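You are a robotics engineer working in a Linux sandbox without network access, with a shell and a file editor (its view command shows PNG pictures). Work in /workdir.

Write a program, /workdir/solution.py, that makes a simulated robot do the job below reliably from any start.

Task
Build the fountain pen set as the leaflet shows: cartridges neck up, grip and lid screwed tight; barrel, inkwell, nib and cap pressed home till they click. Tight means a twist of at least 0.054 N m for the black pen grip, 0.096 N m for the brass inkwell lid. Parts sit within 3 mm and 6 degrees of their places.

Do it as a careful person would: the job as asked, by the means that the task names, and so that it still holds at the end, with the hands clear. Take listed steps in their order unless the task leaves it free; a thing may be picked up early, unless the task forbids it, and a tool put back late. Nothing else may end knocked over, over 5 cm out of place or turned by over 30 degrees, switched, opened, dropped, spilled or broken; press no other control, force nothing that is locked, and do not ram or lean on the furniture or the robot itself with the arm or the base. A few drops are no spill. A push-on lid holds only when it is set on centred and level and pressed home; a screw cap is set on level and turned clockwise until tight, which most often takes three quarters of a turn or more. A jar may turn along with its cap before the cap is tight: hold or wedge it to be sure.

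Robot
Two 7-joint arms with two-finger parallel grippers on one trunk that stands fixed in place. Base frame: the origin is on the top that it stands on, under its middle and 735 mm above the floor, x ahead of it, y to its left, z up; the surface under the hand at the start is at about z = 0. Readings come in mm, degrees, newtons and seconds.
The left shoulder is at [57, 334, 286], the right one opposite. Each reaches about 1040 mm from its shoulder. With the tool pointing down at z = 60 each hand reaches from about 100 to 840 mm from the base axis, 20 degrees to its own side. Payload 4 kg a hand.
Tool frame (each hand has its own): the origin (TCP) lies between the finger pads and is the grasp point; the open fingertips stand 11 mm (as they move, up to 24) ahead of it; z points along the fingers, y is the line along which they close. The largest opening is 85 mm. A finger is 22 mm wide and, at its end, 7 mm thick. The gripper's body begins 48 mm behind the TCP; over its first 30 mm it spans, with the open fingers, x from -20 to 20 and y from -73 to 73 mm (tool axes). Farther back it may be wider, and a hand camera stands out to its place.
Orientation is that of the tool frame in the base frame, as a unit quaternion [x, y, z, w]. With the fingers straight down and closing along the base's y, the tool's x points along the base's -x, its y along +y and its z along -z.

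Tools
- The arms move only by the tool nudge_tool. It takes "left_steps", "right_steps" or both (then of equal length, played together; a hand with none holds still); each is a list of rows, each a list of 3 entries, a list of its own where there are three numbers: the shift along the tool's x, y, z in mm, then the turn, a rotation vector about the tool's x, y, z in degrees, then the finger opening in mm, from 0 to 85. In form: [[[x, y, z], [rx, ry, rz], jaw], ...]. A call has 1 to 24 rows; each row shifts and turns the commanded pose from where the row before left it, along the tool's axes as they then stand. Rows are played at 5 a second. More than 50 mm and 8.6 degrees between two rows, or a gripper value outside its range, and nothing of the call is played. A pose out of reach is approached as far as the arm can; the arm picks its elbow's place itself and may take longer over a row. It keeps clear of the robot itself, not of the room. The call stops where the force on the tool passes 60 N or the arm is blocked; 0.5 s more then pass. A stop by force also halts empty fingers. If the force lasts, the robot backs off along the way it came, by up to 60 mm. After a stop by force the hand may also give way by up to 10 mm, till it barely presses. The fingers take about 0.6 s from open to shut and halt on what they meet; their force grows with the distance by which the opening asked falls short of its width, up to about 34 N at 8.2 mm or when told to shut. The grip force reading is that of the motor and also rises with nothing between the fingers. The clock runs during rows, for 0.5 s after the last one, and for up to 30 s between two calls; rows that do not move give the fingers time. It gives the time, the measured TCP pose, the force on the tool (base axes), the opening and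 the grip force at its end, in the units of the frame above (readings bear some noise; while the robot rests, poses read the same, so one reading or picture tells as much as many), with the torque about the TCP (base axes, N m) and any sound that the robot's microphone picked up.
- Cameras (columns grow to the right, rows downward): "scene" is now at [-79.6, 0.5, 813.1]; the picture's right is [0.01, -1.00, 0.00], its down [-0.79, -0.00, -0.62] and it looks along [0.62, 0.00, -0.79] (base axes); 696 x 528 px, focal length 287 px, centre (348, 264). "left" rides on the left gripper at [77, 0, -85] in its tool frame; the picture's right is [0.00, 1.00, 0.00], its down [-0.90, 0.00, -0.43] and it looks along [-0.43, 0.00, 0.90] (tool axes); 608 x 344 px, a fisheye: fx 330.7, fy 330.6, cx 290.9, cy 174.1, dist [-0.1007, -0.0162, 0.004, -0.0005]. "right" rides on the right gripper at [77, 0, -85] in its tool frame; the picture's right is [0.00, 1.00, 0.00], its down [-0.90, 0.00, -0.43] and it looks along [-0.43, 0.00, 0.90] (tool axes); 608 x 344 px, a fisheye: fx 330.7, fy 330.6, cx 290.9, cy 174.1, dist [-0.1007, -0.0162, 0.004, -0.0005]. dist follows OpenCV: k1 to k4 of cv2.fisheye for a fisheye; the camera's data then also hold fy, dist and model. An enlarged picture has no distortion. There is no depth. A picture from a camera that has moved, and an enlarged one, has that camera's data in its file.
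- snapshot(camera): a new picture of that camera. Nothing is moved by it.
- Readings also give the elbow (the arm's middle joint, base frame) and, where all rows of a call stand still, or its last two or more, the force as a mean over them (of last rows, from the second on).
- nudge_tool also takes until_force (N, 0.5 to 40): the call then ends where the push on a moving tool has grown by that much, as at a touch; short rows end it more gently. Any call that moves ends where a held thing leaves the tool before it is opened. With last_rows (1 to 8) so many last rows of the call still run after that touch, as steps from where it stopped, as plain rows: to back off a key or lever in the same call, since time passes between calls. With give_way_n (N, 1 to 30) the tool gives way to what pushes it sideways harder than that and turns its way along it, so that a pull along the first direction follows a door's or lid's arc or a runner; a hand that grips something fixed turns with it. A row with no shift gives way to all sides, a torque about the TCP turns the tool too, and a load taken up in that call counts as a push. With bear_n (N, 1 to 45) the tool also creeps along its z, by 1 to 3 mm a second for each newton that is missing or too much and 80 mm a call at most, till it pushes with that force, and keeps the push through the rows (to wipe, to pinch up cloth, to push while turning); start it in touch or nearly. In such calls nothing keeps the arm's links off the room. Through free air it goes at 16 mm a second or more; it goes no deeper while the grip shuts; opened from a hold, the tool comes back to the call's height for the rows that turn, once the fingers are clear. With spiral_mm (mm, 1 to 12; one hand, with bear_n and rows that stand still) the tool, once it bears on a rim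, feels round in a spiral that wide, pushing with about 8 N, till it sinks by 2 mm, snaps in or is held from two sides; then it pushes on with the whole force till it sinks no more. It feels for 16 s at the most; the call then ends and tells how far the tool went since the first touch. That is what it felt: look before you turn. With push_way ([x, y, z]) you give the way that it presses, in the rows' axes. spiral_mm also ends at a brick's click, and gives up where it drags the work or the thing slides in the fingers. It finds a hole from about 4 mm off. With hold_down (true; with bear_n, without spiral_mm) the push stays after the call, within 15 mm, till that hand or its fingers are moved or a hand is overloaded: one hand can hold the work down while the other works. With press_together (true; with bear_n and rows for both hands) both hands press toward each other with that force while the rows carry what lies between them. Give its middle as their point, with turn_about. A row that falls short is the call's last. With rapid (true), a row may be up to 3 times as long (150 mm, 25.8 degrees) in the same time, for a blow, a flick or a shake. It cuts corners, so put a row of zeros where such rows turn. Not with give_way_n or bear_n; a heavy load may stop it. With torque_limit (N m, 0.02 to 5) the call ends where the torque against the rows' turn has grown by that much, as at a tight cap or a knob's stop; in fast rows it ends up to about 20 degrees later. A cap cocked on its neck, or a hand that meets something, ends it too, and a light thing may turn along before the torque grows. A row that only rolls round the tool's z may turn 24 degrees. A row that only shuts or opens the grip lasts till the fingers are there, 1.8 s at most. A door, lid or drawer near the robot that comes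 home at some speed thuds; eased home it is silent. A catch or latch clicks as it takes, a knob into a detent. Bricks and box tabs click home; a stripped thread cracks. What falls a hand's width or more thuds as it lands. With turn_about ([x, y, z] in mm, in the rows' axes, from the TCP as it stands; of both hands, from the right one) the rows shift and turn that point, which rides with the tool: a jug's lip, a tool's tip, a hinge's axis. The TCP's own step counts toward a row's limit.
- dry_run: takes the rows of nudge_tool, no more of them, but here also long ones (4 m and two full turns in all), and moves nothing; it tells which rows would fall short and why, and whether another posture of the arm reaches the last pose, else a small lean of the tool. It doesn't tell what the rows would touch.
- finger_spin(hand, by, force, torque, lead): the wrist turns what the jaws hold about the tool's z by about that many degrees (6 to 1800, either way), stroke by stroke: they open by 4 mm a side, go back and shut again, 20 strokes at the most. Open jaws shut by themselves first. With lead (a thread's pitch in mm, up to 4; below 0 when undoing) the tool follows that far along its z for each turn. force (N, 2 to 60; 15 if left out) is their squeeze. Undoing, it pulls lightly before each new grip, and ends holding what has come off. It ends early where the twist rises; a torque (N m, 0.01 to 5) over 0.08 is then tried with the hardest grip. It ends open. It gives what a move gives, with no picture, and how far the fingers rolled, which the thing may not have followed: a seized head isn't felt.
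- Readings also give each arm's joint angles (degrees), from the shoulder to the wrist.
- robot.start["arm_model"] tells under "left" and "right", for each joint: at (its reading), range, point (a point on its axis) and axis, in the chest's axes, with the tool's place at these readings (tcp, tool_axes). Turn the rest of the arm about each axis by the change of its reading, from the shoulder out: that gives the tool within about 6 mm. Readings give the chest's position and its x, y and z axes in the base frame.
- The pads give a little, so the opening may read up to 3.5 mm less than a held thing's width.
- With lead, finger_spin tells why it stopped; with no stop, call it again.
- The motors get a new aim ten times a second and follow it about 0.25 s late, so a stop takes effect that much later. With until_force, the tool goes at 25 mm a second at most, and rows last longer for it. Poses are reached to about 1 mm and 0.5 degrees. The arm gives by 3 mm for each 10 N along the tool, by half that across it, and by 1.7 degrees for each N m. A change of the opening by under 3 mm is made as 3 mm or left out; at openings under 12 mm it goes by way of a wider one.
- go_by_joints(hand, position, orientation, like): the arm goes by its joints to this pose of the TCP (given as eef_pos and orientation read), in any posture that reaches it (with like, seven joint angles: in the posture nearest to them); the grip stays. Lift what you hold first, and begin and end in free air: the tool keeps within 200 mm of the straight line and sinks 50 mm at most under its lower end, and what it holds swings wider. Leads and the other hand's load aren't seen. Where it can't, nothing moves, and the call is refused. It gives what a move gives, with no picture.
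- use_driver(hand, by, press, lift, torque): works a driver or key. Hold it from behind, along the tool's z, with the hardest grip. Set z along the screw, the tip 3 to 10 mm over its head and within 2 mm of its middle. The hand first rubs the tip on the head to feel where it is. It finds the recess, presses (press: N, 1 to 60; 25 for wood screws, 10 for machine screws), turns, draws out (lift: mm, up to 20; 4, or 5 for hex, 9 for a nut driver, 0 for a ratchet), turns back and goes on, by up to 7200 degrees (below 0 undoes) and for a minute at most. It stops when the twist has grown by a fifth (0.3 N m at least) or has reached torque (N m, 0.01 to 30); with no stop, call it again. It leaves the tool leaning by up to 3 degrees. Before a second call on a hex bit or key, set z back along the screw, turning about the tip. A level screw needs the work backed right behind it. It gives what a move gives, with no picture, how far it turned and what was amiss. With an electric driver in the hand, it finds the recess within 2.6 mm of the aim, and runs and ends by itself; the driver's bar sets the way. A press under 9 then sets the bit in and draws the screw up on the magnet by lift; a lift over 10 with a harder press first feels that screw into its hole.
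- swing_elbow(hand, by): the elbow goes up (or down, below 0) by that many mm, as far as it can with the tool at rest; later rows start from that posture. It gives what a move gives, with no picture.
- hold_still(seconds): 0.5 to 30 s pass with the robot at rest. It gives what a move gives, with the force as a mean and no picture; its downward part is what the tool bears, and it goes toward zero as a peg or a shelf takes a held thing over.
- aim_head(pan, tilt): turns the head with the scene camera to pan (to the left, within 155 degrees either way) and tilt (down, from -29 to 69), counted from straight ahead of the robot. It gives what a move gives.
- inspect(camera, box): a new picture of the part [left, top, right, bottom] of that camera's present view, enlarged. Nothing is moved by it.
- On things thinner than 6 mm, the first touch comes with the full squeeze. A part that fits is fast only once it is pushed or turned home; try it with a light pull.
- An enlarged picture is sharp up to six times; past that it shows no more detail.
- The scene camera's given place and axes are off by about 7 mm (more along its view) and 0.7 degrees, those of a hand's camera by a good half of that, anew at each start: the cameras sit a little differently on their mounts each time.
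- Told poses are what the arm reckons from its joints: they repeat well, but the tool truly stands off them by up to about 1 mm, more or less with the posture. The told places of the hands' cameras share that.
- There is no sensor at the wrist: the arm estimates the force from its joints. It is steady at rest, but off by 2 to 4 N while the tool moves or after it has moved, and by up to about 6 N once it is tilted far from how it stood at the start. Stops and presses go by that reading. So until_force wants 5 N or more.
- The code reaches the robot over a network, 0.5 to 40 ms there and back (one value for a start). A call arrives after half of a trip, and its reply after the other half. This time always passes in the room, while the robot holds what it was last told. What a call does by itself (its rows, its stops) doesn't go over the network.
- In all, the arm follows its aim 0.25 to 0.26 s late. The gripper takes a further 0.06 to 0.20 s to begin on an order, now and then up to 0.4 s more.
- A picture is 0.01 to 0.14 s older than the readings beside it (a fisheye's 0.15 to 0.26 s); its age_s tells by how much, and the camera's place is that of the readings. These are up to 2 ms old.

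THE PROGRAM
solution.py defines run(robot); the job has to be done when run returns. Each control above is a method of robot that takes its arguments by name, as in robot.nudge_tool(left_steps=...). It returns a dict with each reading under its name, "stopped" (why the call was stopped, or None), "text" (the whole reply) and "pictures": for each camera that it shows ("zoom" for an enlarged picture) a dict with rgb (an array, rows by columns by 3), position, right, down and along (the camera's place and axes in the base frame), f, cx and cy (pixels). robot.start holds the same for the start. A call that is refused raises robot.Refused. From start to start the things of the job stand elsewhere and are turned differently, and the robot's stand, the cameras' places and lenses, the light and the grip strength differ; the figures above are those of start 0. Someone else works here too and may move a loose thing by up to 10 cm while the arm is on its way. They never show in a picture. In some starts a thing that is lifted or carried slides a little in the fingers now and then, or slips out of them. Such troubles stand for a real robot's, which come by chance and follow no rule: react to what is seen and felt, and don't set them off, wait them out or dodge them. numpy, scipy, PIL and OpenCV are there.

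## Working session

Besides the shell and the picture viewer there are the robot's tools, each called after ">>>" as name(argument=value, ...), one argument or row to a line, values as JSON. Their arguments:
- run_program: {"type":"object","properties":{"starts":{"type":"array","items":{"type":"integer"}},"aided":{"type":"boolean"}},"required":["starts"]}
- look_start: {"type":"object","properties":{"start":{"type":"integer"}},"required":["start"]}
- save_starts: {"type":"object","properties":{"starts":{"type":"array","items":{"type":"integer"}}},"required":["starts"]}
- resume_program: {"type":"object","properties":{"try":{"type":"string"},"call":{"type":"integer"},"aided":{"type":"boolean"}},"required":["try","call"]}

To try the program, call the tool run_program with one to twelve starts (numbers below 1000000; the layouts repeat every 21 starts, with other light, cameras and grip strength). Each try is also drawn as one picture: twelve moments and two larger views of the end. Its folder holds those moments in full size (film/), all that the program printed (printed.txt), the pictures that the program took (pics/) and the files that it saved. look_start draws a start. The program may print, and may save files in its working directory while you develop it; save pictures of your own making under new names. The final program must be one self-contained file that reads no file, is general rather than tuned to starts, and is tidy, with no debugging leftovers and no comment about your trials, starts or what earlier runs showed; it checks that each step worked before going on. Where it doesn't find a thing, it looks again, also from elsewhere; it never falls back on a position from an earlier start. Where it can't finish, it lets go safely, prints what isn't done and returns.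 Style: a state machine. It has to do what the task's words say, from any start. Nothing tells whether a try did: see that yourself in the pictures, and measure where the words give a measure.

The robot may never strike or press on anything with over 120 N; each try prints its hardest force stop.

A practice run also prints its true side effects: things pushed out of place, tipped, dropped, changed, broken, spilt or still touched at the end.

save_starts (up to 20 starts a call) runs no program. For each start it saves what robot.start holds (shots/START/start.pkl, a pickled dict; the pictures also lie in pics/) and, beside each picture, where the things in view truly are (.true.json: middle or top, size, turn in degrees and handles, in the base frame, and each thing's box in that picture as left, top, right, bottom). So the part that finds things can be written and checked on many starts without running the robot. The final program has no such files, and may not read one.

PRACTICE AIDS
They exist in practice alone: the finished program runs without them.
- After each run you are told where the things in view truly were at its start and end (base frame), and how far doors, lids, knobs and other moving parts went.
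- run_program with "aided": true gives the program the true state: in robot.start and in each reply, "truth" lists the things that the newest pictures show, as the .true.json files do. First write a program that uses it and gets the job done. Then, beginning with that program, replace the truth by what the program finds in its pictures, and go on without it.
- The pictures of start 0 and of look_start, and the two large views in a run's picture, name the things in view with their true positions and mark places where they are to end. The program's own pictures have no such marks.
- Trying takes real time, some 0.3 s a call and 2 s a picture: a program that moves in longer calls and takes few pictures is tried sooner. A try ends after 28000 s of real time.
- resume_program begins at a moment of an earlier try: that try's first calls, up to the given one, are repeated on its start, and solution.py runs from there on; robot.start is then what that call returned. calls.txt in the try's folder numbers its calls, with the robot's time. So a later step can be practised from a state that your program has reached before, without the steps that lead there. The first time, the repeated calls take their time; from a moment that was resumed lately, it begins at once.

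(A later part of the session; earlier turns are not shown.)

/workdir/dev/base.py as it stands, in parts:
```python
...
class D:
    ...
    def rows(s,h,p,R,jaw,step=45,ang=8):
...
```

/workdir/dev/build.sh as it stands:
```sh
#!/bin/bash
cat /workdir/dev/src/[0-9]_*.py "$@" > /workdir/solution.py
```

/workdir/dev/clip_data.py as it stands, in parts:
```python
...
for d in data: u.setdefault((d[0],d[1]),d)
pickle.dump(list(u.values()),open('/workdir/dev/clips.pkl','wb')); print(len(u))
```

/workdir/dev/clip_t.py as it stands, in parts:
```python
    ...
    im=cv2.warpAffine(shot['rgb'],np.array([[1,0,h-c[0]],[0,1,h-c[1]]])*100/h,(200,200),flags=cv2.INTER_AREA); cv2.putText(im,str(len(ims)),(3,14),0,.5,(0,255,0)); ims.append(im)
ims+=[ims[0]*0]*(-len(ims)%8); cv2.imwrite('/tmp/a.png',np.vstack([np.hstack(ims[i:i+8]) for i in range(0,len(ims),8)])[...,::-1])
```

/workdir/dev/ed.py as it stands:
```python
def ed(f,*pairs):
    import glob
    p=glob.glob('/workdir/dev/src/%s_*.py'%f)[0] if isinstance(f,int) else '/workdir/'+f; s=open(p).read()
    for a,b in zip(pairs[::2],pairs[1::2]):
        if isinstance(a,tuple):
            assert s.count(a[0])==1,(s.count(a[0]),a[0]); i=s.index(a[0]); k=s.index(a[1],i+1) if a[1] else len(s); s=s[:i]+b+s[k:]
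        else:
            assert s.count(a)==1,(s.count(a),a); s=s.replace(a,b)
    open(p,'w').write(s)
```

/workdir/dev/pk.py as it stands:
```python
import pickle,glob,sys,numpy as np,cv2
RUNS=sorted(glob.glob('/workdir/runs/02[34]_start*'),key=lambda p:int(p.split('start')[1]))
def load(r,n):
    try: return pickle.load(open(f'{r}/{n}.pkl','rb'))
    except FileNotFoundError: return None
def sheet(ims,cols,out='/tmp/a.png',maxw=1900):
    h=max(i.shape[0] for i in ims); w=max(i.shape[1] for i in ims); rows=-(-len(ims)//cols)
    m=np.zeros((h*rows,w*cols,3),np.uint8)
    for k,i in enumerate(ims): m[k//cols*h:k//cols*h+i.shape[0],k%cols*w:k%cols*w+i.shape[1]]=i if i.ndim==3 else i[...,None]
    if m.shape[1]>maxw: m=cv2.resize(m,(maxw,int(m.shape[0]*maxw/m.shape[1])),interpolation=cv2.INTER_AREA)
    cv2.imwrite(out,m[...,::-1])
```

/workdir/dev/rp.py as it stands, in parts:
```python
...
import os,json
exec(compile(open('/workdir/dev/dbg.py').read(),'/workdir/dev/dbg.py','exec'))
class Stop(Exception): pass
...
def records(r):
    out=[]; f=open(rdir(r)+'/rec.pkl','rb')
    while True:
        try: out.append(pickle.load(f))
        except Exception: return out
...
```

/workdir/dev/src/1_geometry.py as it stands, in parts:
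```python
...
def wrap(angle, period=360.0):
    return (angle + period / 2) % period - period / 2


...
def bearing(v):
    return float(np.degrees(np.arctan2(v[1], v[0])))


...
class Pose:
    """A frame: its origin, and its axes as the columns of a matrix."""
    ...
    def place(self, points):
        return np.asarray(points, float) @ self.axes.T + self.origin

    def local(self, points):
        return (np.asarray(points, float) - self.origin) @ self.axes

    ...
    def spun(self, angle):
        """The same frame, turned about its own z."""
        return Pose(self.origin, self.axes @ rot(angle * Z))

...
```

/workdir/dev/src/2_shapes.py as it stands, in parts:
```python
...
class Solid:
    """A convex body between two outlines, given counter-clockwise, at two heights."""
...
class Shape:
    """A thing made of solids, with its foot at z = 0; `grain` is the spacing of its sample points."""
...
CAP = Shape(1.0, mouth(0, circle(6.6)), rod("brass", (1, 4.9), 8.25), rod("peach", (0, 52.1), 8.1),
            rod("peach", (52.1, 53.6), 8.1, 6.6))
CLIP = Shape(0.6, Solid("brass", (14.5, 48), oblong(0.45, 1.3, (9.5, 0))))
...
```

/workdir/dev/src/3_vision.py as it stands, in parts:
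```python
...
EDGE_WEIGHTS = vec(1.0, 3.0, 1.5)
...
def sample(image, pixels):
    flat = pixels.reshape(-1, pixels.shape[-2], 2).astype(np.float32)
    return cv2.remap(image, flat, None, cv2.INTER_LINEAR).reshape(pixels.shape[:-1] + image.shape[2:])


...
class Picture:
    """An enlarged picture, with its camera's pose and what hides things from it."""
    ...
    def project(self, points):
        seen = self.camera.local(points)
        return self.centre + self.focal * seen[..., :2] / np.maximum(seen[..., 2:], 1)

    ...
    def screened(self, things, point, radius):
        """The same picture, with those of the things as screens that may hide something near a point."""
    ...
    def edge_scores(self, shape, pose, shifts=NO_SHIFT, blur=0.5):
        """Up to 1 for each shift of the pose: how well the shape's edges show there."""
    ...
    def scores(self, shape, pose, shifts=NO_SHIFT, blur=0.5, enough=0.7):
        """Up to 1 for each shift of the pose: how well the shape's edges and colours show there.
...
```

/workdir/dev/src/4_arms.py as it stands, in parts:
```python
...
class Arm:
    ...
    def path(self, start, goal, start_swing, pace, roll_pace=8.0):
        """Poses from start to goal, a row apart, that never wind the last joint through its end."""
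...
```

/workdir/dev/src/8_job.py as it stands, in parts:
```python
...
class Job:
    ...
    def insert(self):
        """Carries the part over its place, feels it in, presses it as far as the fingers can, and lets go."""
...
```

```bash
cd /workdir/dev; cat lib.py | head -40; cat > /tmp/ct.py <<'E'
import sys; sys.path.insert(0,'/workdir/dev')
from rp import *
D=pickle.load(open('/workdir/dev/clips.pkl','rb'))
for i,(tag,n,shot,cam,scr,tone,pose,o) in enumerate(D):
    pic=Picture(shot,Pose(*cam),tone); pose=Pose(*pose); pic=pic.screened([(CAP,pose)],pose.origin,100)
    es=np.array([pic.edge_scores(CLIP,pose.spun(t),blur=.3)[0] for t in range(0,360,2)])
    sc=np.array([pic.scores(CLIP,pose.spun(t),blur=.3)[0] for t in range(0,360,2)])
    b=pose.spun(2*sc.argmax()) if sc.max()>.55 else pose.spun(2*es.argmax())
    pts=b.place(np.array([(9.9,0,z) for z in np.linspace(18,44,14)])); t=np.median(sample(pic.tones,pic.project(pts)),0)
    d=bearing(b.local(pic.camera.origin))
    q=b.spun(d+(40 if d>0 else -40)).place(np.array([(8.1,0,z) for z in np.linspace(18,44,14)])); t2=np.median(sample(pic.tones,pic.project(q)),0)
    print(i,tag[:22],'sc %.2f@%d edge %.2f@%d cam %d'%(sc.max(),wrap(2*sc.argmax()),es.max(),wrap(2*es.argmax()),d),np.round(t,2),np.round(t2,2))
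E
python /tmp/ct.py
```

```text
import glob,sys
sys.path.insert(0,'/workdir/dev')
from pk import *
for _f in sorted(glob.glob('/workdir/dev/src/[0-9]_*.py')): exec(compile(open(_f).read(),_f,'exec'))
np.set_printoptions(precision=2,suppress=True,linewidth=220)
_a=np.radians(25.5); MNT=Pose((76.9,-.1,-84.45),np.array([[0,1,0],[-np.cos(_a),0,-np.sin(_a)],[-np.sin(_a),0,np.cos(_a)]]).T)
def told(d): return Pose(d['position'],Rotation.from_matrix(np.column_stack([d['right'],d['down'],d['along']])).as_matrix())
def draw(d,pic,items,size=None,col=(0,255,0)):
    k=2; im=cv2.resize(d['rgb'],None,fx=k,fy=k,interpolation=cv2.INTER_CUBIC); P=[]
    for sh,po in items:
        pts,_=pic.outline(sh,po); u=(pic.project(po.place(pts))+.5)*k-.5; P.append(u)
        for a in u: cv2.circle(im,(int(round(a[0]*8)),int(round(a[1]*8))),10,col,-1,cv2.LINE_AA,3)
    if size and len(np.vstack(P)):
        P=np.vstack(P); c=(P.min(0)+P.max(0))/2; h=(P.max(0)-P.min(0)).max()*.6+10
        M=np.array([[1,0,h-c[0]],[0,1,h-c[1]]])*size/(2*h); im=cv2.warpAffine(cv2.GaussianBlur(im,(0,0),max(.1,h/size*.7)),M,(size,size),flags=cv2.INTER_LINEAR)
    return im
def tpose(name,o):
    c=np.array(o['centre'],float); z0=o['foot_top_z'][0]
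    if name=='grip' and o['tilt']>45:
        p=lying(c,o['yaw']); p=p.turned(np.cross(Z,level(o['yaw']))*(o['tilt']-90)); return Pose(c-17.5*p.axes[:,2],p.axes)
    if name=='cap' and o['tilt']>45:
        p=lying(c,o['yaw']-90); p=Pose(c,np.column_stack([level(o['yaw']),np.cross(p.axes[:,2],level(o['yaw'])),p.axes[:,2]])); return Pose(c-27*p.axes[:,2]-p.axes[:,0],p.axes)
    return upright([c[0],c[1],z0],o['yaw'])
def bundle(make,p0,sp,pics,poses,give,reaches=(2,1.2,.8,.6,.5,.5),frames=None,verbose=True):
    """make(p)->shape whose solids' corners are linear in p; edge points are tied to the solids by finite differences"""
    p=np.array(p0,float); sp=np.array(sp,float); poses=list(poses); starts=list(poses); ch=np.zeros((len(pics),6))
    for reach in reaches:
        sh=make(p); alts=[make(p+1e-3*e) for e in np.eye(len(p))]
        H=np.diag(1/sp**2); b=-(p-p0)/sp**2; keep=[]; allr=[]
        for k,pic in enumerate(pics):
            fr=np.eye(3) if frames is None else frames[k]; ab=starts[k].place(sh.length/2*Z)
            mv=lambda c: starts[k].turned(fr@(c[3:]*give[3:]),ab).shifted(fr@(c[:3]*give[:3]))
            po=mv(ch[k]); eye=po.local(pic.camera.origin); pts,n=pic.outline(sh,po)
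            if len(pts)<20: keep.append(None); continue
            u=pic.project(po.place(pts)); R=max(1.5,reach*pic.scale(ab)); off,w=pic.crossings(u,n,R); w=w/(1+(off/(.25*R))**2)/(.25*R)**2*60/len(pts); allr+=list(np.abs(off)/pic.scale(ab))
            Jp=np.zeros((len(pts),len(p)))
            for j,a in enumerate(alts):
                if isinstance(sh,Wire): q=a.points[[np.argmin(np.linalg.norm(sh.points-x,axis=1)) for x in pts]]; dq=q-pts
                else:
                    dq=np.zeros_like(pts); best=np.full(len(pts),1e9)
0 026_start0 sight sc 0.74@110 edge 0.89@-48 cam 72 [-0.6  0.2 -0.6] [-0.4  0.3 -0.2]
1 026_start0 offered sc 0.57@-20 edge 0.78@172 cam 64 [-0.2  0.1 -0.2] [-0.3  0.3 -0.2]
2 026_start0 offered sc 0.76@0 edge 0.83@174 cam 45 [-0.2  0.2 -0.4] [-0.2  0.3 -0.2]
3 026_start0 aim sc 0.69@6 edge 0.90@174 cam 39 [-2.6  0.2 -0.1] [-1.5  0.3 -0.2]
4 026_start0 aim sc 0.70@2 edge 0.90@170 cam 40 [-2.5  0.2 -0.1] [-1.6  0.4 -0.2]
5 032_start1 sight sc 0.42@-50 edge 0.88@50 cam 129 [-0.6  0.3 -0.2] [-0.5  0.3 -0.2]
6 032_start1 sight sc 0.41@-54 edge 0.90@-52 cam -131 [-0.3  0.3 -0.2] [-0.4  0.3 -0.2]
7 032_start1 offered sc 0.59@38 edge 0.82@-146 cam -56 [-0.5  0.2 -0.5] [-0.6  0.3 -0.2]
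8 032_start1 offered sc 0.58@8 edge 0.86@-176 cam -55 [-0.3  0.1 -0.3] [-0.5  0.3 -0.2]
9 032_start1 offered sc 0.62@4 edge 0.83@-174 cam -52 [-0.3  0.2 -0.4] [-0.5  0.3 -0.2]
10 032_start1 aim sc 0.65@4 edge 0.78@-176 cam -51 [-2.6  0.2 -0.2] [-1.7  0.3 -0.3]
11 032_start7 sight sc 0.42@-52 edge 0.93@48 cam 131 [-0.6  0.3 -0.2] [-0.5  0.3 -0.2]
12 032_start7 offered sc 0.58@44 edge 0.76@-142 cam -59 [-0.3  0.2 -0.5] [-0.5  0.3 -0.2]
13 032_start7 offered sc 0.58@8 edge 0.85@-172 cam -54 [-0.3  0.2 -0.5] [-0.4  0.3 -0.2]
14 032_start7 offered sc 0.70@0 edge 0.87@-174 cam -46 [-0.3  0.2 -0.4] [-0.4  0.3 -0.2]
15 032_start7 aim sc 0.67@-14 edge 0.85@82 cam -31 [-1.5  0.2 -0.6] [-1.6  0.3 -0.2]
16 033_start4 sight sc 0.71@106 edge 0.90@-52 cam 72 [-0.7  0.2 -0.6] [-0.7  0.3 -0.2]
17 033_start4 sight sc 0.74@-10 edge 0.90@-158 cam 82 [-0.2  0.2 -0.5] [-0.1  0.3 -0.2]
18 033_start4 sight sc 0.70@-2 edge 0.90@-144 cam 88 [-0.7  0.2 -0.7] [-0.8  0.3 -0.1]
19 033_start4 offered sc 0.85@-18 edge 0.83@132 cam 22 [-0.3  0.2 -0.6] [-0.3  0.3 -0.1]
20 033_start4 aim sc 0.85@2 edge 0.92@-112 cam 14 [-0.4  0.2 -0.8] [-1.4  0.3 -0.3]
21 033_start4 aim sc 0.85@-2 edge 0.90@-116 cam 13 [-0.4  0.2 -0.8] [-1.4  0.3 -0.3]
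22 033_start4 aim sc 0.83@4 edge 0.91@146 cam 13 [-0.4  0.2 -0.8] [-1.3  0.3 -0.3]
23 033_start5 sight sc 0.41@-50 edge 0.90@-48 cam -131 [-0.3  0.3 -0.2] [-0.1  0.3 -0.2]
24 033_start5 offered sc 0.81@44 edge 0.78@-84 cam 0 [-0.4  0.2 -0.6] [-0.5  0.3 -0.2]
25 033_start5 offered sc 0.85@0 edge 0.83@2 cam 42 [-0.6  0.2 -0.4] [-0.5  0.3 -0.2]
26 033_start5 aim sc 0.67@4 edge 0.88@-84 cam 39 [-2.8  0.2 -0.2] [-1.4  0.3 -0.3]
27 033_start5 aim sc 0.67@0 edge 0.88@166 cam 39 [-2.8  0.2 -0.1] [-1.5  0.3 -0.2]
28 033_start9 sight sc 0.72@106 edge 0.88@-50 cam 74 [-1.3  0.3 -0.9] [-0.8  0.3 -0.2]
29 033_start9 offered sc 0.76@-18 edge 0.78@146 cam 36 [-0.9  0.2 -0.5] [-0.4  0.2 -0.2]
30 033_start9 offered sc 0.87@2 edge 0.85@-100 cam 26 [-0.6  0.3 -0.7] [-0.4  0.3 -0.2]
31 033_start9 aim sc 0.69@2 edge 0.85@156 cam 26 [-1.   0.2 -0.7] [-1.7  0.3 -0.2]
32 037_start10 sight sc 0.74@98 edge 0.90@-50 cam 82 [-0.9  0.2 -0.6] [-0.   0.3 -0.2]
33 037_start10 offered sc 0.42@-2 edge 0.69@-158 cam 125 [-0.7  0.2 -0.1] [-1.   0.2 -0.4]
34 037_start10 offered sc 0.63@-148 edge 0.84@-150 cam 116 [-0.8  0.3 -0.4] [-0.4  0.3 -0.1]
35 037_start10 offered sc 0.43@-2 edge 0.62@-2 cam -26 [-1.1  0.1 -0.3] [-0.5  0.2 -0.1]
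36 037_start10 offered sc 0.52@-148 edge 0.80@-156 cam 125 [-0.2  0.2 -0.2] [-0.4  0.3 -0.1]
37 037_start2 sight sc 0.69@90 edge 0.89@-54 cam 85 [-0.9  0.2 -0.4] [-0.2  0.3 -0.2]
38 037_start2 offered sc 0.90@-4 edge 0.81@-100 cam 32 [-0.3  0.2 -0.7] [-0.4  0.3 -0.2]
39 037_start2 aim sc 0.85@4 edge 0.92@158 cam 26 [-0.9  0.2 -0.8] [-1.6  0.3 -0.3]
40 037_start3 sight sc 0.74@96 edge 0.92@-50 cam 82 [-0.8  0.2 -0.7] [-0.2  0.3 -0.2]
41 037_start3 offered sc 0.74@0 edge 0.79@-130 cam -2 [-0.6  0.2 -0.6] [-0.4  0.2 -0.2]
42 037_start3 aim sc 0.83@0 edge 0.92@128 cam 0 [-0.3  0.2 -0.8] [-1.7  0.4 -0.3]
43 037_start6 sight sc 0.72@104 edge 0.88@-50 cam 74 [-1.4  0.3 -0.9] [-0.7  0.3 -0.2]
44 037_start6 offered sc 0.52@-16 edge 0.82@-130 cam 128 [-0.6  0.2 -0.1] [-0.4  0.2 -0.1]
45 037_start6 offered sc 0.80@0 edge 0.86@-128 cam 0 [-0.8  0.2 -0.6] [-0.6  0.2 -0.1]
46 037_start6 aim sc 0.84@0 edge 0.93@128 cam 0 [-0.5  0.2 -0.8] [-1.5  0.4 -0.3]
```

```bash
cd /workdir/dev; cat > /tmp/ct.py <<'E'
import sys; sys.path.insert(0,'/workdir/dev')
from rp import *
D=pickle.load(open('/workdir/dev/clips.pkl','rb')); ims=[]
for i,(tag,n,shot,cam,scr,tone,pose,o) in enumerate(D):
    pic=Picture(shot,Pose(*cam),tone); pose=Pose(*pose)
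    face=pose.spun(bearing(pose.local(pic.camera.origin)))
    zs=np.arange(4,56,.5); ts=np.arange(-130,131,2)
    pts=np.array([face.spun(t).place(np.c_[np.full(len(zs),9.7),0*zs,zs]) for t in ts])
    im=sample(shot['rgb'],pic.project(pts)); im=cv2.resize(im,(200,200)); cv2.putText(im,str(i),(3,14),0,.5,(0,255,0)); ims.append(im)
    t=sample(pic.tones,pic.project(pts))*EDGE_WEIGHTS
    mid=np.median(t[:,(zs>20)&(zs<45)],1); lo=np.median(t[:,(zs>7)&(zs<12.5)],1); 
    red=mid[:,1]/3; k=np.abs(ts)<50
    print(i,tag[:22],'min red %.2f@%d med %.2f'%(red[k].min(),ts[k][red[k].argmin()],np.median(red[k])),np.round(mid[k][red[k].argmin()]/EDGE_WEIGHTS,2).tolist())
ims+=[ims[0]*0]*(-len(ims)%8); cv2.imwrite('/tmp/a.png',np.vstack([np.hstack(ims[i:i+8]) for i in range(0,len(ims),8)])[...,::-1])
E
python /tmp/ct.py
```

```text
0 026_start0 sight min red 0.29@-48 med 0.31 [-0.46, 0.29, -0.18]
1 026_start0 offered min red 0.14@-48 med 0.29 [-0.61, 0.14, -0.13]
2 026_start0 offered min red 0.17@-48 med 0.29 [-0.16, 0.17, -0.4]
3 026_start0 aim min red 0.16@-46 med 0.28 [-2.62, 0.16, -0.11]
4 026_start0 aim min red 0.13@-46 med 0.28 [-2.68, 0.13, -0.05]
5 032_start1 sight min red 0.24@-48 med 0.31 [-0.59, 0.24, -0.14]
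6 032_start1 sight min red 0.25@-48 med 0.30 [-0.53, 0.25, -0.15]
7 032_start1 offered min red 0.10@48 med 0.30 [-1.0, 0.1, -0.08]
8 032_start1 offered min red 0.20@48 med 0.30 [-0.45, 0.2, -0.52]
9 032_start1 offered min red 0.17@48 med 0.31 [-0.31, 0.17, -0.44]
10 032_start1 aim min red 0.19@-48 med 0.29 [-1.3, 0.19, -0.07]
11 032_start7 sight min red 0.28@-48 med 0.31 [-0.58, 0.28, -0.18]
12 032_start7 offered min red 0.12@48 med 0.28 [-1.02, 0.12, -0.11]
13 032_start7 offered min red 0.20@46 med 0.29 [-1.1, 0.2, -0.25]
14 032_start7 offered min red 0.18@44 med 0.28 [-0.31, 0.18, -0.41]
15 032_start7 aim min red 0.21@-48 med 0.28 [-1.49, 0.21, -0.09]
16 033_start4 sight min red 0.26@12 med 0.29 [-0.66, 0.26, -0.13]
17 033_start4 sight min red 0.24@48 med 0.28 [-0.19, 0.24, -0.13]
18 033_start4 sight min red 0.26@14 med 0.29 [-0.67, 0.26, -0.13]
19 033_start4 offered min red 0.15@-48 med 0.27 [-0.16, 0.15, -0.07]
20 033_start4 aim min red 0.20@-24 med 0.31 [-0.43, 0.2, -0.67]
21 033_start4 aim min red 0.20@-24 med 0.30 [-0.39, 0.2, -0.66]
22 033_start4 aim min red 0.20@-24 med 0.31 [-0.37, 0.2, -0.67]
23 033_start5 sight min red 0.25@48 med 0.30 [-0.36, 0.25, -0.15]
24 033_start5 offered min red 0.17@48 med 0.27 [-0.25, 0.17, -0.12]
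25 033_start5 offered min red 0.17@-42 med 0.29 [-0.57, 0.17, -0.44]
26 033_start5 aim min red 0.13@-38 med 0.30 [-2.78, 0.13, -0.17]
27 033_start5 aim min red 0.13@-48 med 0.30 [-2.74, 0.13, -0.1]
28 033_start9 sight min red 0.25@48 med 0.30 [-0.84, 0.25, -0.16]
29 033_start9 offered min red 0.11@-48 med 0.26 [-0.71, 0.11, -0.27]
30 033_start9 offered min red 0.19@-48 med 0.28 [-0.49, 0.19, -0.13]
31 033_start9 aim min red 0.12@48 med 0.25 [-2.41, 0.12, -0.06]
32 037_start10 sight min red 0.22@48 med 0.27 [-0.01, 0.22, -0.14]
33 037_start10 offered min red 0.08@48 med 0.20 [-0.08, 0.08, -0.04]
34 037_start10 offered min red 0.18@48 med 0.27 [-0.8, 0.18, -0.13]
35 037_start10 offered min red 0.06@48 med 0.19 [0.09, 0.06, -0.03]
36 037_start10 offered min red 0.20@48 med 0.27 [-0.57, 0.2, -0.17]
37 037_start2 sight min red 0.22@48 med 0.28 [-0.18, 0.22, -0.15]
38 037_start2 offered min red 0.20@-26 med 0.30 [-0.31, 0.2, -0.64]
39 037_start2 aim min red 0.20@-44 med 0.28 [-2.68, 0.2, -0.11]
40 037_start3 sight min red 0.25@48 med 0.30 [-0.14, 0.25, -0.13]
41 037_start3 offered min red 0.12@-48 med 0.21 [0.07, 0.12, -0.05]
42 037_start3 aim min red 0.21@-48 med 0.30 [-1.36, 0.21, -0.1]
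43 037_start6 sight min red 0.28@48 med 0.31 [-0.75, 0.28, -0.18]
44 037_start6 offered min red 0.11@-48 med 0.23 [-0.08, 0.11, -0.06]
45 037_start6 offered min red 0.09@-48 med 0.23 [-0.11, 0.09, -0.04]
46 037_start6 aim min red 0.23@8 med 0.31 [-0.47, 0.23, -0.79]
```

View /tmp/a.png

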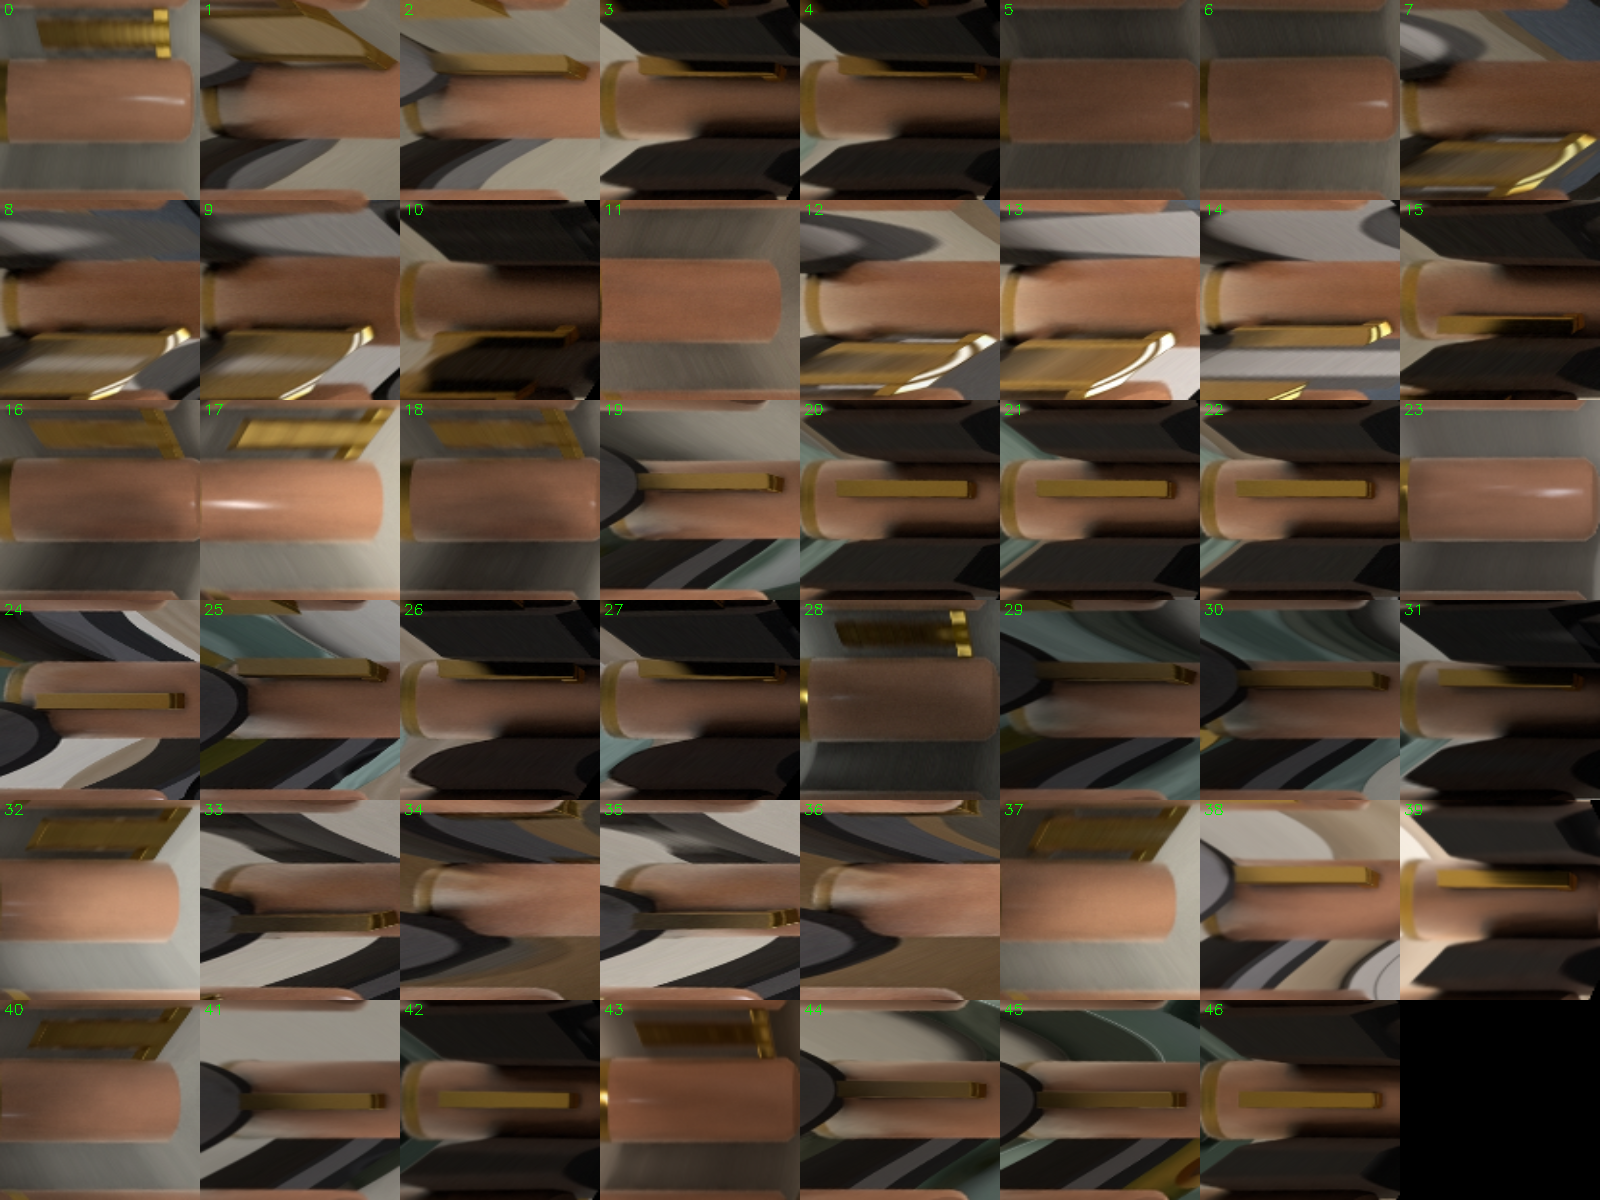

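```bash
cd /workdir/dev; python - <<'E'
from ed import ed
ed(2,'CLIP = Shape(0.6, Solid("brass",','CLIP = Shape(0.6, Solid("dull brass",')
ed(3,'''    "blue": ((-1.8''','''    "dull brass": ((-2.5, 0.6), (0.05, 0.26), (-1.6, -0.28)),
    "blue": ((-1.8''')
E
cat > /tmp/ct.py <<'E'
import sys; sys.path.insert(0,'/workdir/dev')
from rp import *
D=pickle.load(open('/workdir/dev/clips.pkl','rb'))
for i,(tag,n,shot,cam,scr,tone,pose,o) in enumerate(D):
    pic=Picture(shot,Pose(*cam),tone); pose=Pose(*pose); pic=pic.screened([(CAP,pose)],pose.origin,100)
    T=np.arange(0,360,4); sc=np.array([pic.scores(CLIP,pose.spun(t),blur=.3)[0] for t in T]); t=T[sc.argmax()]; b=pose.spun(t)
    far=np.abs(wrap(T-t))>30; k=np.where(far,sc,0).argmax()
    print(i,tag[4:22],'%.2f@%d cam %d | 2nd %.2f@%d cam %d'%(sc.max(),wrap(t),bearing(b.local(pic.camera.origin)),sc[k],wrap(T[k]),bearing(pose.spun(T[k]).local(pic.camera.origin))))
E
python /tmp/ct.py
```

```text
0 start0 sight 0.79@100 cam 82 | 2nd 0.43@60 cam 122
1 start0 offered 0.69@-20 cam 64 | 2nd 0.58@-52 cam 96
2 start0 offered 0.88@0 cam 45 | 2nd 0.53@-68 cam 113
3 start0 aim 0.65@4 cam 41 | 2nd 0.42@172 cam -126
4 start0 aim 0.68@0 cam 42 | 2nd 0.42@168 cam -125
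5 start1 sight 0.41@-52 cam -128 | 2nd 0.37@56 cam 123
6 start1 sight 0.40@52 cam 124 | 2nd 0.39@-56 cam -127
7 start1 offered 0.74@48 cam -66 | 2nd 0.59@80 cam -98
8 start1 offered 0.85@8 cam -55 | 2nd 0.52@64 cam -111
9 start1 offered 0.75@4 cam -52 | 2nd 0.49@44 cam -92
10 start1 aim 0.67@4 cam -51 | 2nd 0.52@40 cam -87
11 start7 sight 0.42@-52 cam -128 | 2nd 0.38@56 cam 123
12 start7 offered 0.73@48 cam -63 | 2nd 0.55@80 cam -95
13 start7 offered 0.68@8 cam -54 | 2nd 0.56@40 cam -86
14 start7 offered 0.86@0 cam -46 | 2nd 0.53@60 cam -106
15 start7 aim 0.67@-12 cam -33 | 2nd 0.44@80 cam -125
16 start4 sight 0.74@92 cam 86 | 2nd 0.48@52 cam 126
17 start4 sight 0.81@-12 cam 84 | 2nd 0.41@-160 cam -127
18 start4 sight 0.73@0 cam 86 | 2nd 0.51@-40 cam 126
19 start4 offered 0.83@-20 cam 24 | 2nd 0.40@132 cam -127
20 start4 aim 0.75@4 cam 12 | 2nd 0.41@136 cam -119
21 start4 aim 0.77@-4 cam 15 | 2nd 0.41@132 cam -120
22 start4 aim 0.82@4 cam 13 | 2nd 0.43@144 cam -126
23 start5 sight 0.39@-52 cam -127 | 2nd 0.37@56 cam 124
24 start5 offered 0.78@44 cam 0 | 2nd 0.39@-80 cam 123
25 start5 offered 0.89@0 cam 42 | 2nd 0.45@-80 cam 122
26 start5 aim 0.69@4 cam 39 | 2nd 0.41@168 cam -124
27 start5 aim 0.69@0 cam 39 | 2nd 0.41@164 cam -124
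28 start9 sight 0.70@92 cam 88 | 2nd 0.42@60 cam 120
29 start9 offered 0.78@-16 cam 34 | 2nd 0.38@148 cam -129
30 start9 offered 0.76@0 cam 28 | 2nd 0.40@156 cam -127
31 start9 aim 0.74@0 cam 28 | 2nd 0.42@156 cam -127
32 start10 sight 0.82@96 cam 84 | 2nd 0.50@64 cam 116
33 start10 offered 0.70@-4 cam -28 | 2nd 0.39@-156 cam 123
34 start10 offered 0.61@68 cam -99 | 2nd 0.58@-144 cam 112
35 start10 offered 0.69@0 cam -28 | 2nd 0.39@-152 cam 123
36 start10 offered 0.62@68 cam -98 | 2nd 0.59@-148 cam 117
37 start2 sight 0.80@92 cam 83 | 2nd 0.49@60 cam 115
38 start2 offered 0.88@-4 cam 32 | 2nd 0.40@-96 cam 124
39 start2 aim 0.89@4 cam 26 | 2nd 0.41@156 cam -125
40 start3 sight 0.78@100 cam 78 | 2nd 0.47@52 cam 126
41 start3 offered 0.75@0 cam -2 | 2nd 0.40@124 cam -126
42 start3 aim 0.83@0 cam 0 | 2nd 0.42@124 cam -124
43 start6 sight 0.71@92 cam 86 | 2nd 0.46@52 cam 126
44 start6 offered 0.73@-16 cam 14 | 2nd 0.42@124 cam -125
45 start6 offered 0.80@0 cam 0 | 2nd 0.47@124 cam -124
46 start6 aim 0.84@0 cam 0 | 2nd 0.40@124 cam -124
```

```bash
cd /workdir/dev; sed -i "s/    print(i,tag\[4:22\],/    print(i,tag[4:22],'edge %.2f'%pic.edge_scores(CLIP,b,blur=.3)[0],/" /tmp/ct.py; python /tmp/ct.py | awk '{printf "%s %s %s %s; ", $1,$3,$5,$6} END {print ""}'
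```

```text
0 sight 0.79 0.79@100; 1 offered 0.76 0.69@-20; 2 offered 0.78 0.88@0; 3 aim 0.76 0.65@4; 4 aim 0.77 0.68@0; 5 sight 0.82 0.41@-52; 6 sight 0.75 0.40@52; 7 offered 0.76 0.74@48; 8 offered 0.80 0.85@8; 9 offered 0.62 0.75@4; 10 aim 0.76 0.67@4; 11 sight 0.88 0.42@-52; 12 offered 0.68 0.73@48; 13 offered 0.57 0.68@8; 14 offered 0.73 0.86@0; 15 aim 0.61 0.67@-12; 16 sight 0.80 0.74@92; 17 sight 0.79 0.81@-12; 18 sight 0.79 0.73@0; 19 offered 0.68 0.83@-20; 20 aim 0.61 0.75@4; 21 aim 0.57 0.77@-4; 22 aim 0.68 0.82@4; 23 sight 0.76 0.39@-52; 24 offered 0.63 0.78@44; 25 offered 0.81 0.89@0; 26 aim 0.76 0.69@4; 27 aim 0.75 0.69@0; 28 sight 0.80 0.70@92; 29 offered 0.59 0.78@-16; 30 offered 0.57 0.76@0; 31 aim 0.66 0.74@0; 32 sight 0.76 0.82@96; 33 offered 0.50 0.70@-4; 34 offered 0.47 0.61@68; 35 offered 0.50 0.69@0; 36 offered 0.27 0.62@68; 37 sight 0.78 0.80@92; 38 offered 0.79 0.88@-4; 39 aim 0.81 0.89@4; 40 sight 0.72 0.78@100; 41 offered 0.50 0.75@0; 42 aim 0.68 0.83@0; 43 sight 0.78 0.71@92; 44 offered 0.45 0.73@-16; 45 offered 0.60 0.80@0; 46 aim 0.68 0.84@0; 
```

```bash
cd /workdir/dev; cat lg.sh st.sh; grep -n "SCREW" ../runs/037_start2/log.txt | head; cat dbg.py | head -80
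```

```text
#!/bin/bash
# lg.sh RUN FROM TO [q]  (q: hide plain moves)
f=$(ls -d /workdir/runs/$1* | head -1)/log.txt
awk -v a=${2:-0} -v b=${3:-99999} '$1>=a && $1<=b' $f | grep -v 'keep stand\|== SURVEY' | { if [ -n "$4" ]; then grep -v '  \. .* w [0-9.]* *$'; else cat; fi; } | sed 's/stopped in row//; s/(left hand): the//; s/(right hand): the//; s/ \+/ /g; s/until_force/uf/; s/ \. nudge//; s/force on the tool changed.*as mu[a-z]*/TOUCH/' | cut -c1-170
#!/bin/bash
# st.sh RUN : states and setbacks
f=$(ls -d /workdir/runs/$1* | head -1)/log.txt
grep "== \|SETBACK" $f | grep -v SURVEY | sed 's/== //; s/cartridge /c/; s/!! SETBACK/!!/' | awk '{$2=""; printf "%s|", $0}' | sed 's/  */ /g'; echo; tail -1 $f
147: 124   199 == SCREW grip
342: 281   484 == SCREW lid


# ---- dev only
import sys, pickle, time, base64, traceback
np.set_printoptions(precision=1, suppress=True, linewidth=220)
class G: n = 0; job = None; truth = []; log = None; rec = None; t = 0; live = True; resume = None; stop = None; seen = {}
def L(*a):
    s = '%4d %5.0f ' % (G.n, G.t) + ' '.join(str(x) for x in a)
    if G.log: G.log.write(s + '\n'); G.log.flush()
    else: print(s)
def pp(p): return (p.origin.copy(), p.axes.copy())
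def snap(j):
    w, e = j.world, j.eyes
    return dict(fixed={k: pp(v[1]) for k, v in w.fixed.items()}, loose={k: pp(v) for k, v in w.loose.items()}, built={k: pp(v) for k, v in w.built.items()},
        mounts={k: pp(v) for k, v in e.mounts.items()}, tones=dict(e.tones), head=pp(e.head), steps=[s.part for s in j.steps],
        lenses={k: dict(f=v['f'], cx=v['cx'], cy=v['cy'], shape=v['rgb'].shape) for k, v in e.lenses.items()},
        hold=j.hold and (j.hold.arm.name, j.hold.name, pp(j.hold.part), {k: v for k, v in vars(j.hold).items() if k not in ('arm', 'name', 'part')}), jaws=[a.jaw for a in j.arms], clicks=j.link.clicks,
        plain={k: v for k, v in vars(j).items() if isinstance(v, (bool, int, float))}, n=G.n)
def restore(j, s):
    w, e = j.world, j.eyes
    w.fixed = {k: (LEAFLET if k == 'leaflet' else FIXTURES[k][0], Pose(*v)) for k, v in s['fixed'].items()}
    w.loose = {k: Pose(*v) for k, v in s['loose'].items()}; w.built = {k: Pose(*v) for k, v in s['built'].items()}
    e.mounts = {k: Pose(*v) for k, v in s['mounts'].items()}; e.tones = dict(s['tones']); e.head = Pose(*s['head'])
    e.lenses = {k: dict(v, rgb=np.zeros(v['shape'], np.uint8)) for k, v in s['lenses'].items()}
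    j.steps = [x for x in STEPS if x.part in s['steps']]
    for a, v in zip(j.arms, s['jaws']): a.jaw = v
    h = s['hold']; j.hold = h and Hold(j.arms[h[0] == 'right'], h[1], Pose(*h[2]), **h[3])
    vars(j).update(s['plain']); j.link.clicks = s.get('clicks', 0)
    if 'clicks' not in s: j.clicks_due = int(j.steps[0].fastening == 'click' and not (j.fastened and j.steps[0].part in w.built))
def terr(name, pose):
    k = name.split()[0]; shape = kind_of(name).shape
    c = [o for o in G.truth if o['name'].split()[-1] == k]
    if not c: return 'no truth'
    m = middle_of(shape, pose); o = min(c, key=lambda o: np.linalg.norm(m - o['centre']))
    return 'err %s tilt %.0f/%s yaw %.1f/%s' % (m - o['centre'], pose.tilt, o['tilt'], pose.yaw if pose.tilt < 45 else bearing(pose.axes[:, 2]), o['yaw'])
_call = Link.call
def call(s, control, **a):
    r = _call(s, control, **a); G.n += 1; G.t = r.get('time_s', G.t)
    if r.get('truth'): G.truth = r['truth']
    if G.rec:
        q = {k: v for k, v in r.items() if k != 'pictures'}; q['pictures'] = {k: {x: y for x, y in v.items() if x != 'rgb'} for k, v in (r.get('pictures') or {}).items()}
        pickle.dump(('call', G.n, control, a, q), G.rec); G.rec.flush()
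    if control not in ('inspect', 'snapshot', 'hold_still', 'aim_head'):
        h = a.get('hand') or ('left' if 'left_steps' in a else 'right')
        L('   .', control[:5], h[0], len(a.get(h + '_steps', [])), {k: v for k, v in a.items() if k not in ('left_steps', 'right_steps', 'hand', 'position', 'orientation', 'like', 'push_way')} or '', np.array(r[h + '_eef_pos']), 'F', np.array(r[h + '_force']), 'w', r[h + '_gripper_width'], (r['stopped'] or '')[:70], [l for l in r['text'].splitlines() if l.startswith('heard')] or '')
    return r
Link.call = call
def enc(a): return ('arm', a.name) if isinstance(a, Arm) else ('step', a.part) if isinstance(a, Step) else ('hold',) if isinstance(a, Hold) else ('pose', pp(a)) if isinstance(a, Pose) else ('plain', a) if isinstance(a, (str, int, float, list, tuple, np.ndarray)) else ('other',)
def wrapm(cls, name, after=None, mark=False, before=None):
    f = getattr(cls, name)
    def g(s, *a, **k):
        if mark and G.rec: pickle.dump(('mark', G.n, cls.__name__ + '.' + name, [enc(x) for x in a], snap(G.job)), G.rec); G.rec.flush()
        if before: before(s, *a)
        t = time.process_time(); r = f(s, *a, **k)
        if after: after(r, time.process_time() - t, s, *a)
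        return r
    setattr(cls, name, g)
def entering(name):
    def f(s):
        L('==', name.upper(), s.steps[0].part if s.steps else '')
        if G.stop and G.stop(s, name): raise SystemExit
    return f
for _s in State:
    if _s is not State.DONE: wrapm(Job, _s.name.lower(), mark=True, before=entering(_s.name.lower()))
def dplan(p): return 'none' if p.arm is None else '%s at %s swing %.0f lean %.0f cost %.1f open %.0f%s' % (p.arm.name, p.tool.origin, p.arm.swing(p.tool), np.linalg.norm(heading_and_lean(p.tool)[1]), p.cost, p.opening, ' ASIDE' * p.aside)
wrapm(Job, 'aim', mark=True)
wrapm(Picture, 'bears_out', after=lambda r, *a: setattr(G, 'score', r))
for _m in ('find_board', 'survey', 'scan', 'sight'): wrapm(Eyes, _m, mark=True, after=lambda r, t, s, *a, _m=_m: t > 3 and L('  ', _m, 'cpu %.0f' % t))
wrapm(Eyes, 'calibrate', mark=True, after=lambda r, t, s, arm, rack: L('  calibrate', arm.name, (MOUNT.inverse() @ s.mounts[arm.name]).origin, rotvec_of(MOUNT.axes.T @ s.mounts[arm.name].axes), 'rack off', r - s.world.fixed[rack][1].origin, 'cpu %.0f' % t))
wrapm(Eyes, 'keep', after=lambda r, t, s, name, fit, *a: L('  keep', name, '%.2f' % fit.score, fit.pose.origin, terr(name, fit.pose)))
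def _ih(s, picture, hold, *a): G.was = hold.part
wrapm(Eyes, 'in_hand', before=_ih, after=lambda r, t, s, pic, hold, *a: L('  in_hand', hold.name, '%.2f' % pic.scores(kind_of(hold.name).shape, r)[0], 'moved', hold.part.origin - G.was.origin, rotvec_of(hold.part.axes @ G.was.axes.T), terr(hold.name, r), 'seen yaw %.1f' % with_roll_seen(pic, 'cap', r).yaw if hold.name == 'cap' else ''))
wrapm(Eyes, 'barrel_turn', mark=True, after=lambda r, t, s, *a: L('  barrel_turn %.1f' % r, terr('barrel', s.world.stand.spun(r) @ s.world.built['barrel'])))
wrapm(Eyes, 'offered', mark=True, before=_ih, after=lambda r, t, s, taker, hold, offer: L('  offered', hold.name, '%.2f' % G.score, 'moved', hold.part.origin - G.was.origin, rotvec_of(hold.part.axes @ G.was.axes.T), terr(hold.name, offer @ hold.part)))
wrapm(Eyes, 'host', after=lambda r, t, s, pic, step: L('  host off stand', s.world.stand.local(r.place((*step.spot, step.entered))) - (*step.spot, step.entered), rotvec_of(s.world.stand.axes.T @ r.axes)))
wrapm(Eyes, 'seated', mark=True, after=lambda r, t, s, arm, step: L('  seated', step.part, '%.2f' % G.score, r and 'proud %.1f %s' % (s.world.built[step.part].origin[2] - step.home, terr(step.part, r))))
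wrapm(Planner, 'pick', after=lambda r, t, s, *a: L('  plan pick', dplan(r)))
wrapm(Planner, 'passing', after=lambda r, t, s, *a: sys._getframe(2).f_code.co_name == 'hand_over' and L('  plan pass', r[0] and r[0].origin, dplan(r[1])))
wrapm(Planner, 'strokes', after=lambda r, t, s, *a: L('  plan strokes', r[1], dplan(r[0])))
wrapm(Job, 'feel_in', after=lambda r, t, s, *a: L('  feel_in', r, 'foot %.1f' % foot_height(a[0], a[2])))
```

```bash
cd /workdir/dev; cat > /tmp/lid.py <<'E'
import sys; sys.path.insert(0,'/workdir/dev')
from rp import *
for r in sys.argv[1:]:
    R=records(glob.glob('/workdir/runs/'+r)[0]); on=False; print(r)
    for x in R:
        if x[0]=='mark' and x[2].startswith('Job.'): on = x[2]=='Job.screw' and x[4]['steps'][0]=='lid'
        if x[0]=='call' and on and x[2]=='nudge_tool':
            a,q=x[3],x[4]; h='left' if 'left_steps' in a else 'right'; rows=a[h+'_steps']; roll=sum(w[1][2] for w in rows)
            if rows[0][2]<35:
                lid=[o for o in q.get('truth',[]) if o['name'].endswith('lid')]
                print(' ',x[1],'roll %.0f'%roll,'jaw',rows[0][2],'gf',q[h+'_grasp_force'],'tz',q[h+'_torque'][2],'q7',q[h+'_joint angles'][6],'stop' if q['stopped'] else '', lid and lid[0]['yaw'], [l for l in q['text'].splitlines() if l.startswith('heard')] or '')
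E
python /tmp/lid.py 037_start2 037_start3 | cut -c1-110
```

```text
037_start2
  286 roll 0 jaw 30.0 gf 17.3 tz 0.01 q7 33.5  152.0 
  287 roll 90 jaw 30.0 gf 16.9 tz -0.08 q7 -29.6  62.0 
  290 roll 0 jaw 30.0 gf 17.1 tz -0.04 q7 31.9  62.0 
  291 roll 90 jaw 30.0 gf 17.1 tz -0.06 q7 -29.8  -28.0 
  294 roll 0 jaw 30.0 gf 18.1 tz -0.05 q7 31.4  -28.0 
  295 roll 90 jaw 30.0 gf 17.2 tz -0.01 q7 -30.5  -116.0 
  299 roll 0 jaw 30.0 gf 16.4 tz -0.03 q7 31.4  -114.0 
  300 roll 90 jaw 30.0 gf 17.0 tz -0.05 q7 -32.2  157.0 
  303 roll 0 jaw 30.0 gf 17.6 tz 0.04 q7 30.2  157.0 
  304 roll 90 jaw 30.0 gf 17.0 tz 0.01 q7 -32.9  68.0 
  307 roll 0 jaw 30.0 gf 17.4 tz -0.01 q7 29.9  68.0 
  308 roll 90 jaw 30.0 gf 17.2 tz -0.03 q7 -33.8  -22.0 
  311 roll 0 jaw 30.0 gf 16.9 tz 0.02 q7 29.3  -22.0 
  312 roll 90 jaw 30.0 gf 17.1 tz -0.02 q7 -34.6  -112.0 
  315 roll 0 jaw 30.0 gf 16.9 tz -0.06 q7 29.2  -112.0 
  316 roll 50 jaw 30.0 gf 17.2 tz 0.0 q7 -9.4  -162.0 
  320 roll 0 jaw 30.0 gf 17.3 tz -0.06 q7 33.9  -162.0 
  321 roll 47 jaw 30.0 gf 17.1 tz -0.07 q7 -0.7 stop 161.0 
  322 roll 14 jaw 30.0 gf 18.2 tz 0.04 q7 -13.2  153.0 
  323 roll -2 jaw 30.0 gf 18.3 tz -0.29 q7 -11.8  154.0 
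  324 roll 14 jaw 30.0 gf 16.7 tz -0.06 q7 -24.0  153.0 
  327 roll 0 jaw 30.0 gf 17.4 tz -0.01 q7 33.2  153.0 
  328 roll 47 jaw 30.0 gf 16.2 tz -0.05 q7 26.3 stop 153.0 
  329 roll 14 jaw 30.0 gf 18.0 tz 0.26 q7 13.7  153.0 
  330 roll -2 jaw 30.0 gf 17.8 tz -0.12 q7 15.0  154.0 
  331 roll 14 jaw 30.0 gf 16.8 tz 0.05 q7 1.8  153.0 
  334 roll 0 jaw 30.0 gf 17.3 tz -0.15 q7 31.6  153.0 
  335 roll 47 jaw 30.0 gf 15.7 tz -0.27 q7 25.0 stop 153.0 
  336 roll 14 jaw 30.0 gf 18.1 tz 0.11 q7 12.2  153.0 
  337 roll -2 jaw 30.0 gf 18.5 tz -0.25 q7 13.4  153.0 
  338 roll 14 jaw 30.0 gf 17.0 tz -0.12 q7 0.8  153.0 
  341 roll 0 jaw 30.0 gf 17.1 tz 0.02 q7 31.1  153.0 
  342 roll 47 jaw 30.0 gf 16.3 tz -0.08 q7 22.6 stop 153.0 
  343 roll 14 jaw 30.0 gf 17.9 tz 0.1 q7 9.7  153.0 
  344 roll -2 jaw 30.0 gf 18.6 tz -0.24 q7 10.9  154.0 
  345 roll 14 jaw 30.0 gf 16.1 tz 0.11 q7 -1.5  154.0 
  348 roll 0 jaw 30.0 gf 17.4 tz 0.09 q7 31.2  154.0 
  349 roll 47 jaw 30.0 gf 16.4 tz -0.07 q7 23.2 stop 153.0 
  350 roll 14 jaw 30.0 gf 18.6 tz 0.11 q7 10.1  153.0 
  351 roll -2 jaw 30.0 gf 18.7 tz -0.2 q7 11.6  154.0 
  352 roll 14 jaw 30.0 gf 16.4 tz -0.07 q7 -1.5  153.0 
  355 roll 0 jaw 30.0 gf 17.2 tz -0.08 q7 30.4  153.0 
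  356 roll 47 jaw 30.0 gf 16.3 tz -0.17 q7 23.4 stop 153.0 
  357 roll 14 jaw 30.0 gf 18.1 tz 0.09 q7 11.2  153.0 
  358 roll -2 jaw 30.0 gf 18.6 tz -0.26 q7 12.4  153.0 
  359 roll 14 jaw 30.0 gf 18.9 tz -0.16 q7 11.0 stop 154.0 
037_start3
  290 roll 0 jaw 30.0 gf 20.8 tz 0.05 q7 67.4  -93.0 
  291 roll 90 jaw 30.0 gf 20.6 tz -0.22 q7 135.8  177.0 
  294 roll 0 jaw 30.0 gf 16.5 tz -0.05 q7 86.8  177.0 
  295 roll 90 jaw 30.0 gf 16.6 tz -0.05 q7 138.2  87.0 
  298 roll 0 jaw 30.0 gf 20.0 tz -0.06 q7 87.9  86.0 
  299 roll 90 jaw 30.0 gf 20.6 tz -0.03 q7 140.5  -4.0 
  302 roll 0 jaw 30.0 gf 16.2 tz -0.14 q7 88.2  -4.0 
  303 roll 90 jaw 30.0 gf 16.2 tz -0.11 q7 140.0  -94.0 
  306 roll 0 jaw 30.0 gf 16.0 tz -0.14 q7 88.7  -94.0 
  307 roll 90 jaw 30.0 gf 16.4 tz -0.16 q7 141.1  176.0 
  310 roll 0 jaw 30.0 gf 16.6 tz -0.06 q7 89.4  176.0 
  311 roll 90 jaw 30.0 gf 17.0 tz -0.05 q7 143.9  86.0 
  314 roll 0 jaw 30.0 gf 16.5 tz -0.07 q7 90.3  86.0 
  315 roll 90 jaw 30.0 gf 16.3 tz -0.11 q7 144.7  -4.0 
  318 roll 0 jaw 30.0 gf 16.5 tz -0.08 q7 90.9  -4.0 
  319 roll 50 jaw 30.0 gf 16.6 tz 0.08 q7 137.1  -54.0 
  322 roll 0 jaw 30.0 gf 20.1 tz -0.11 q7 91.6  -54.0 
  323 roll 47 jaw 30.0 gf 20.5 tz -0.2 q7 120.3 stop -86.0 
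  324 roll 14 jaw 30.0 gf 21.1 tz 0.19 q7 132.5  -92.0 
  325 roll -2 jaw 30.0 gf 21.3 tz -0.18 q7 131.6  -91.0 
  326 roll 14 jaw 30.0 gf 20.5 tz -0.05 q7 135.5 stop -92.0 
```

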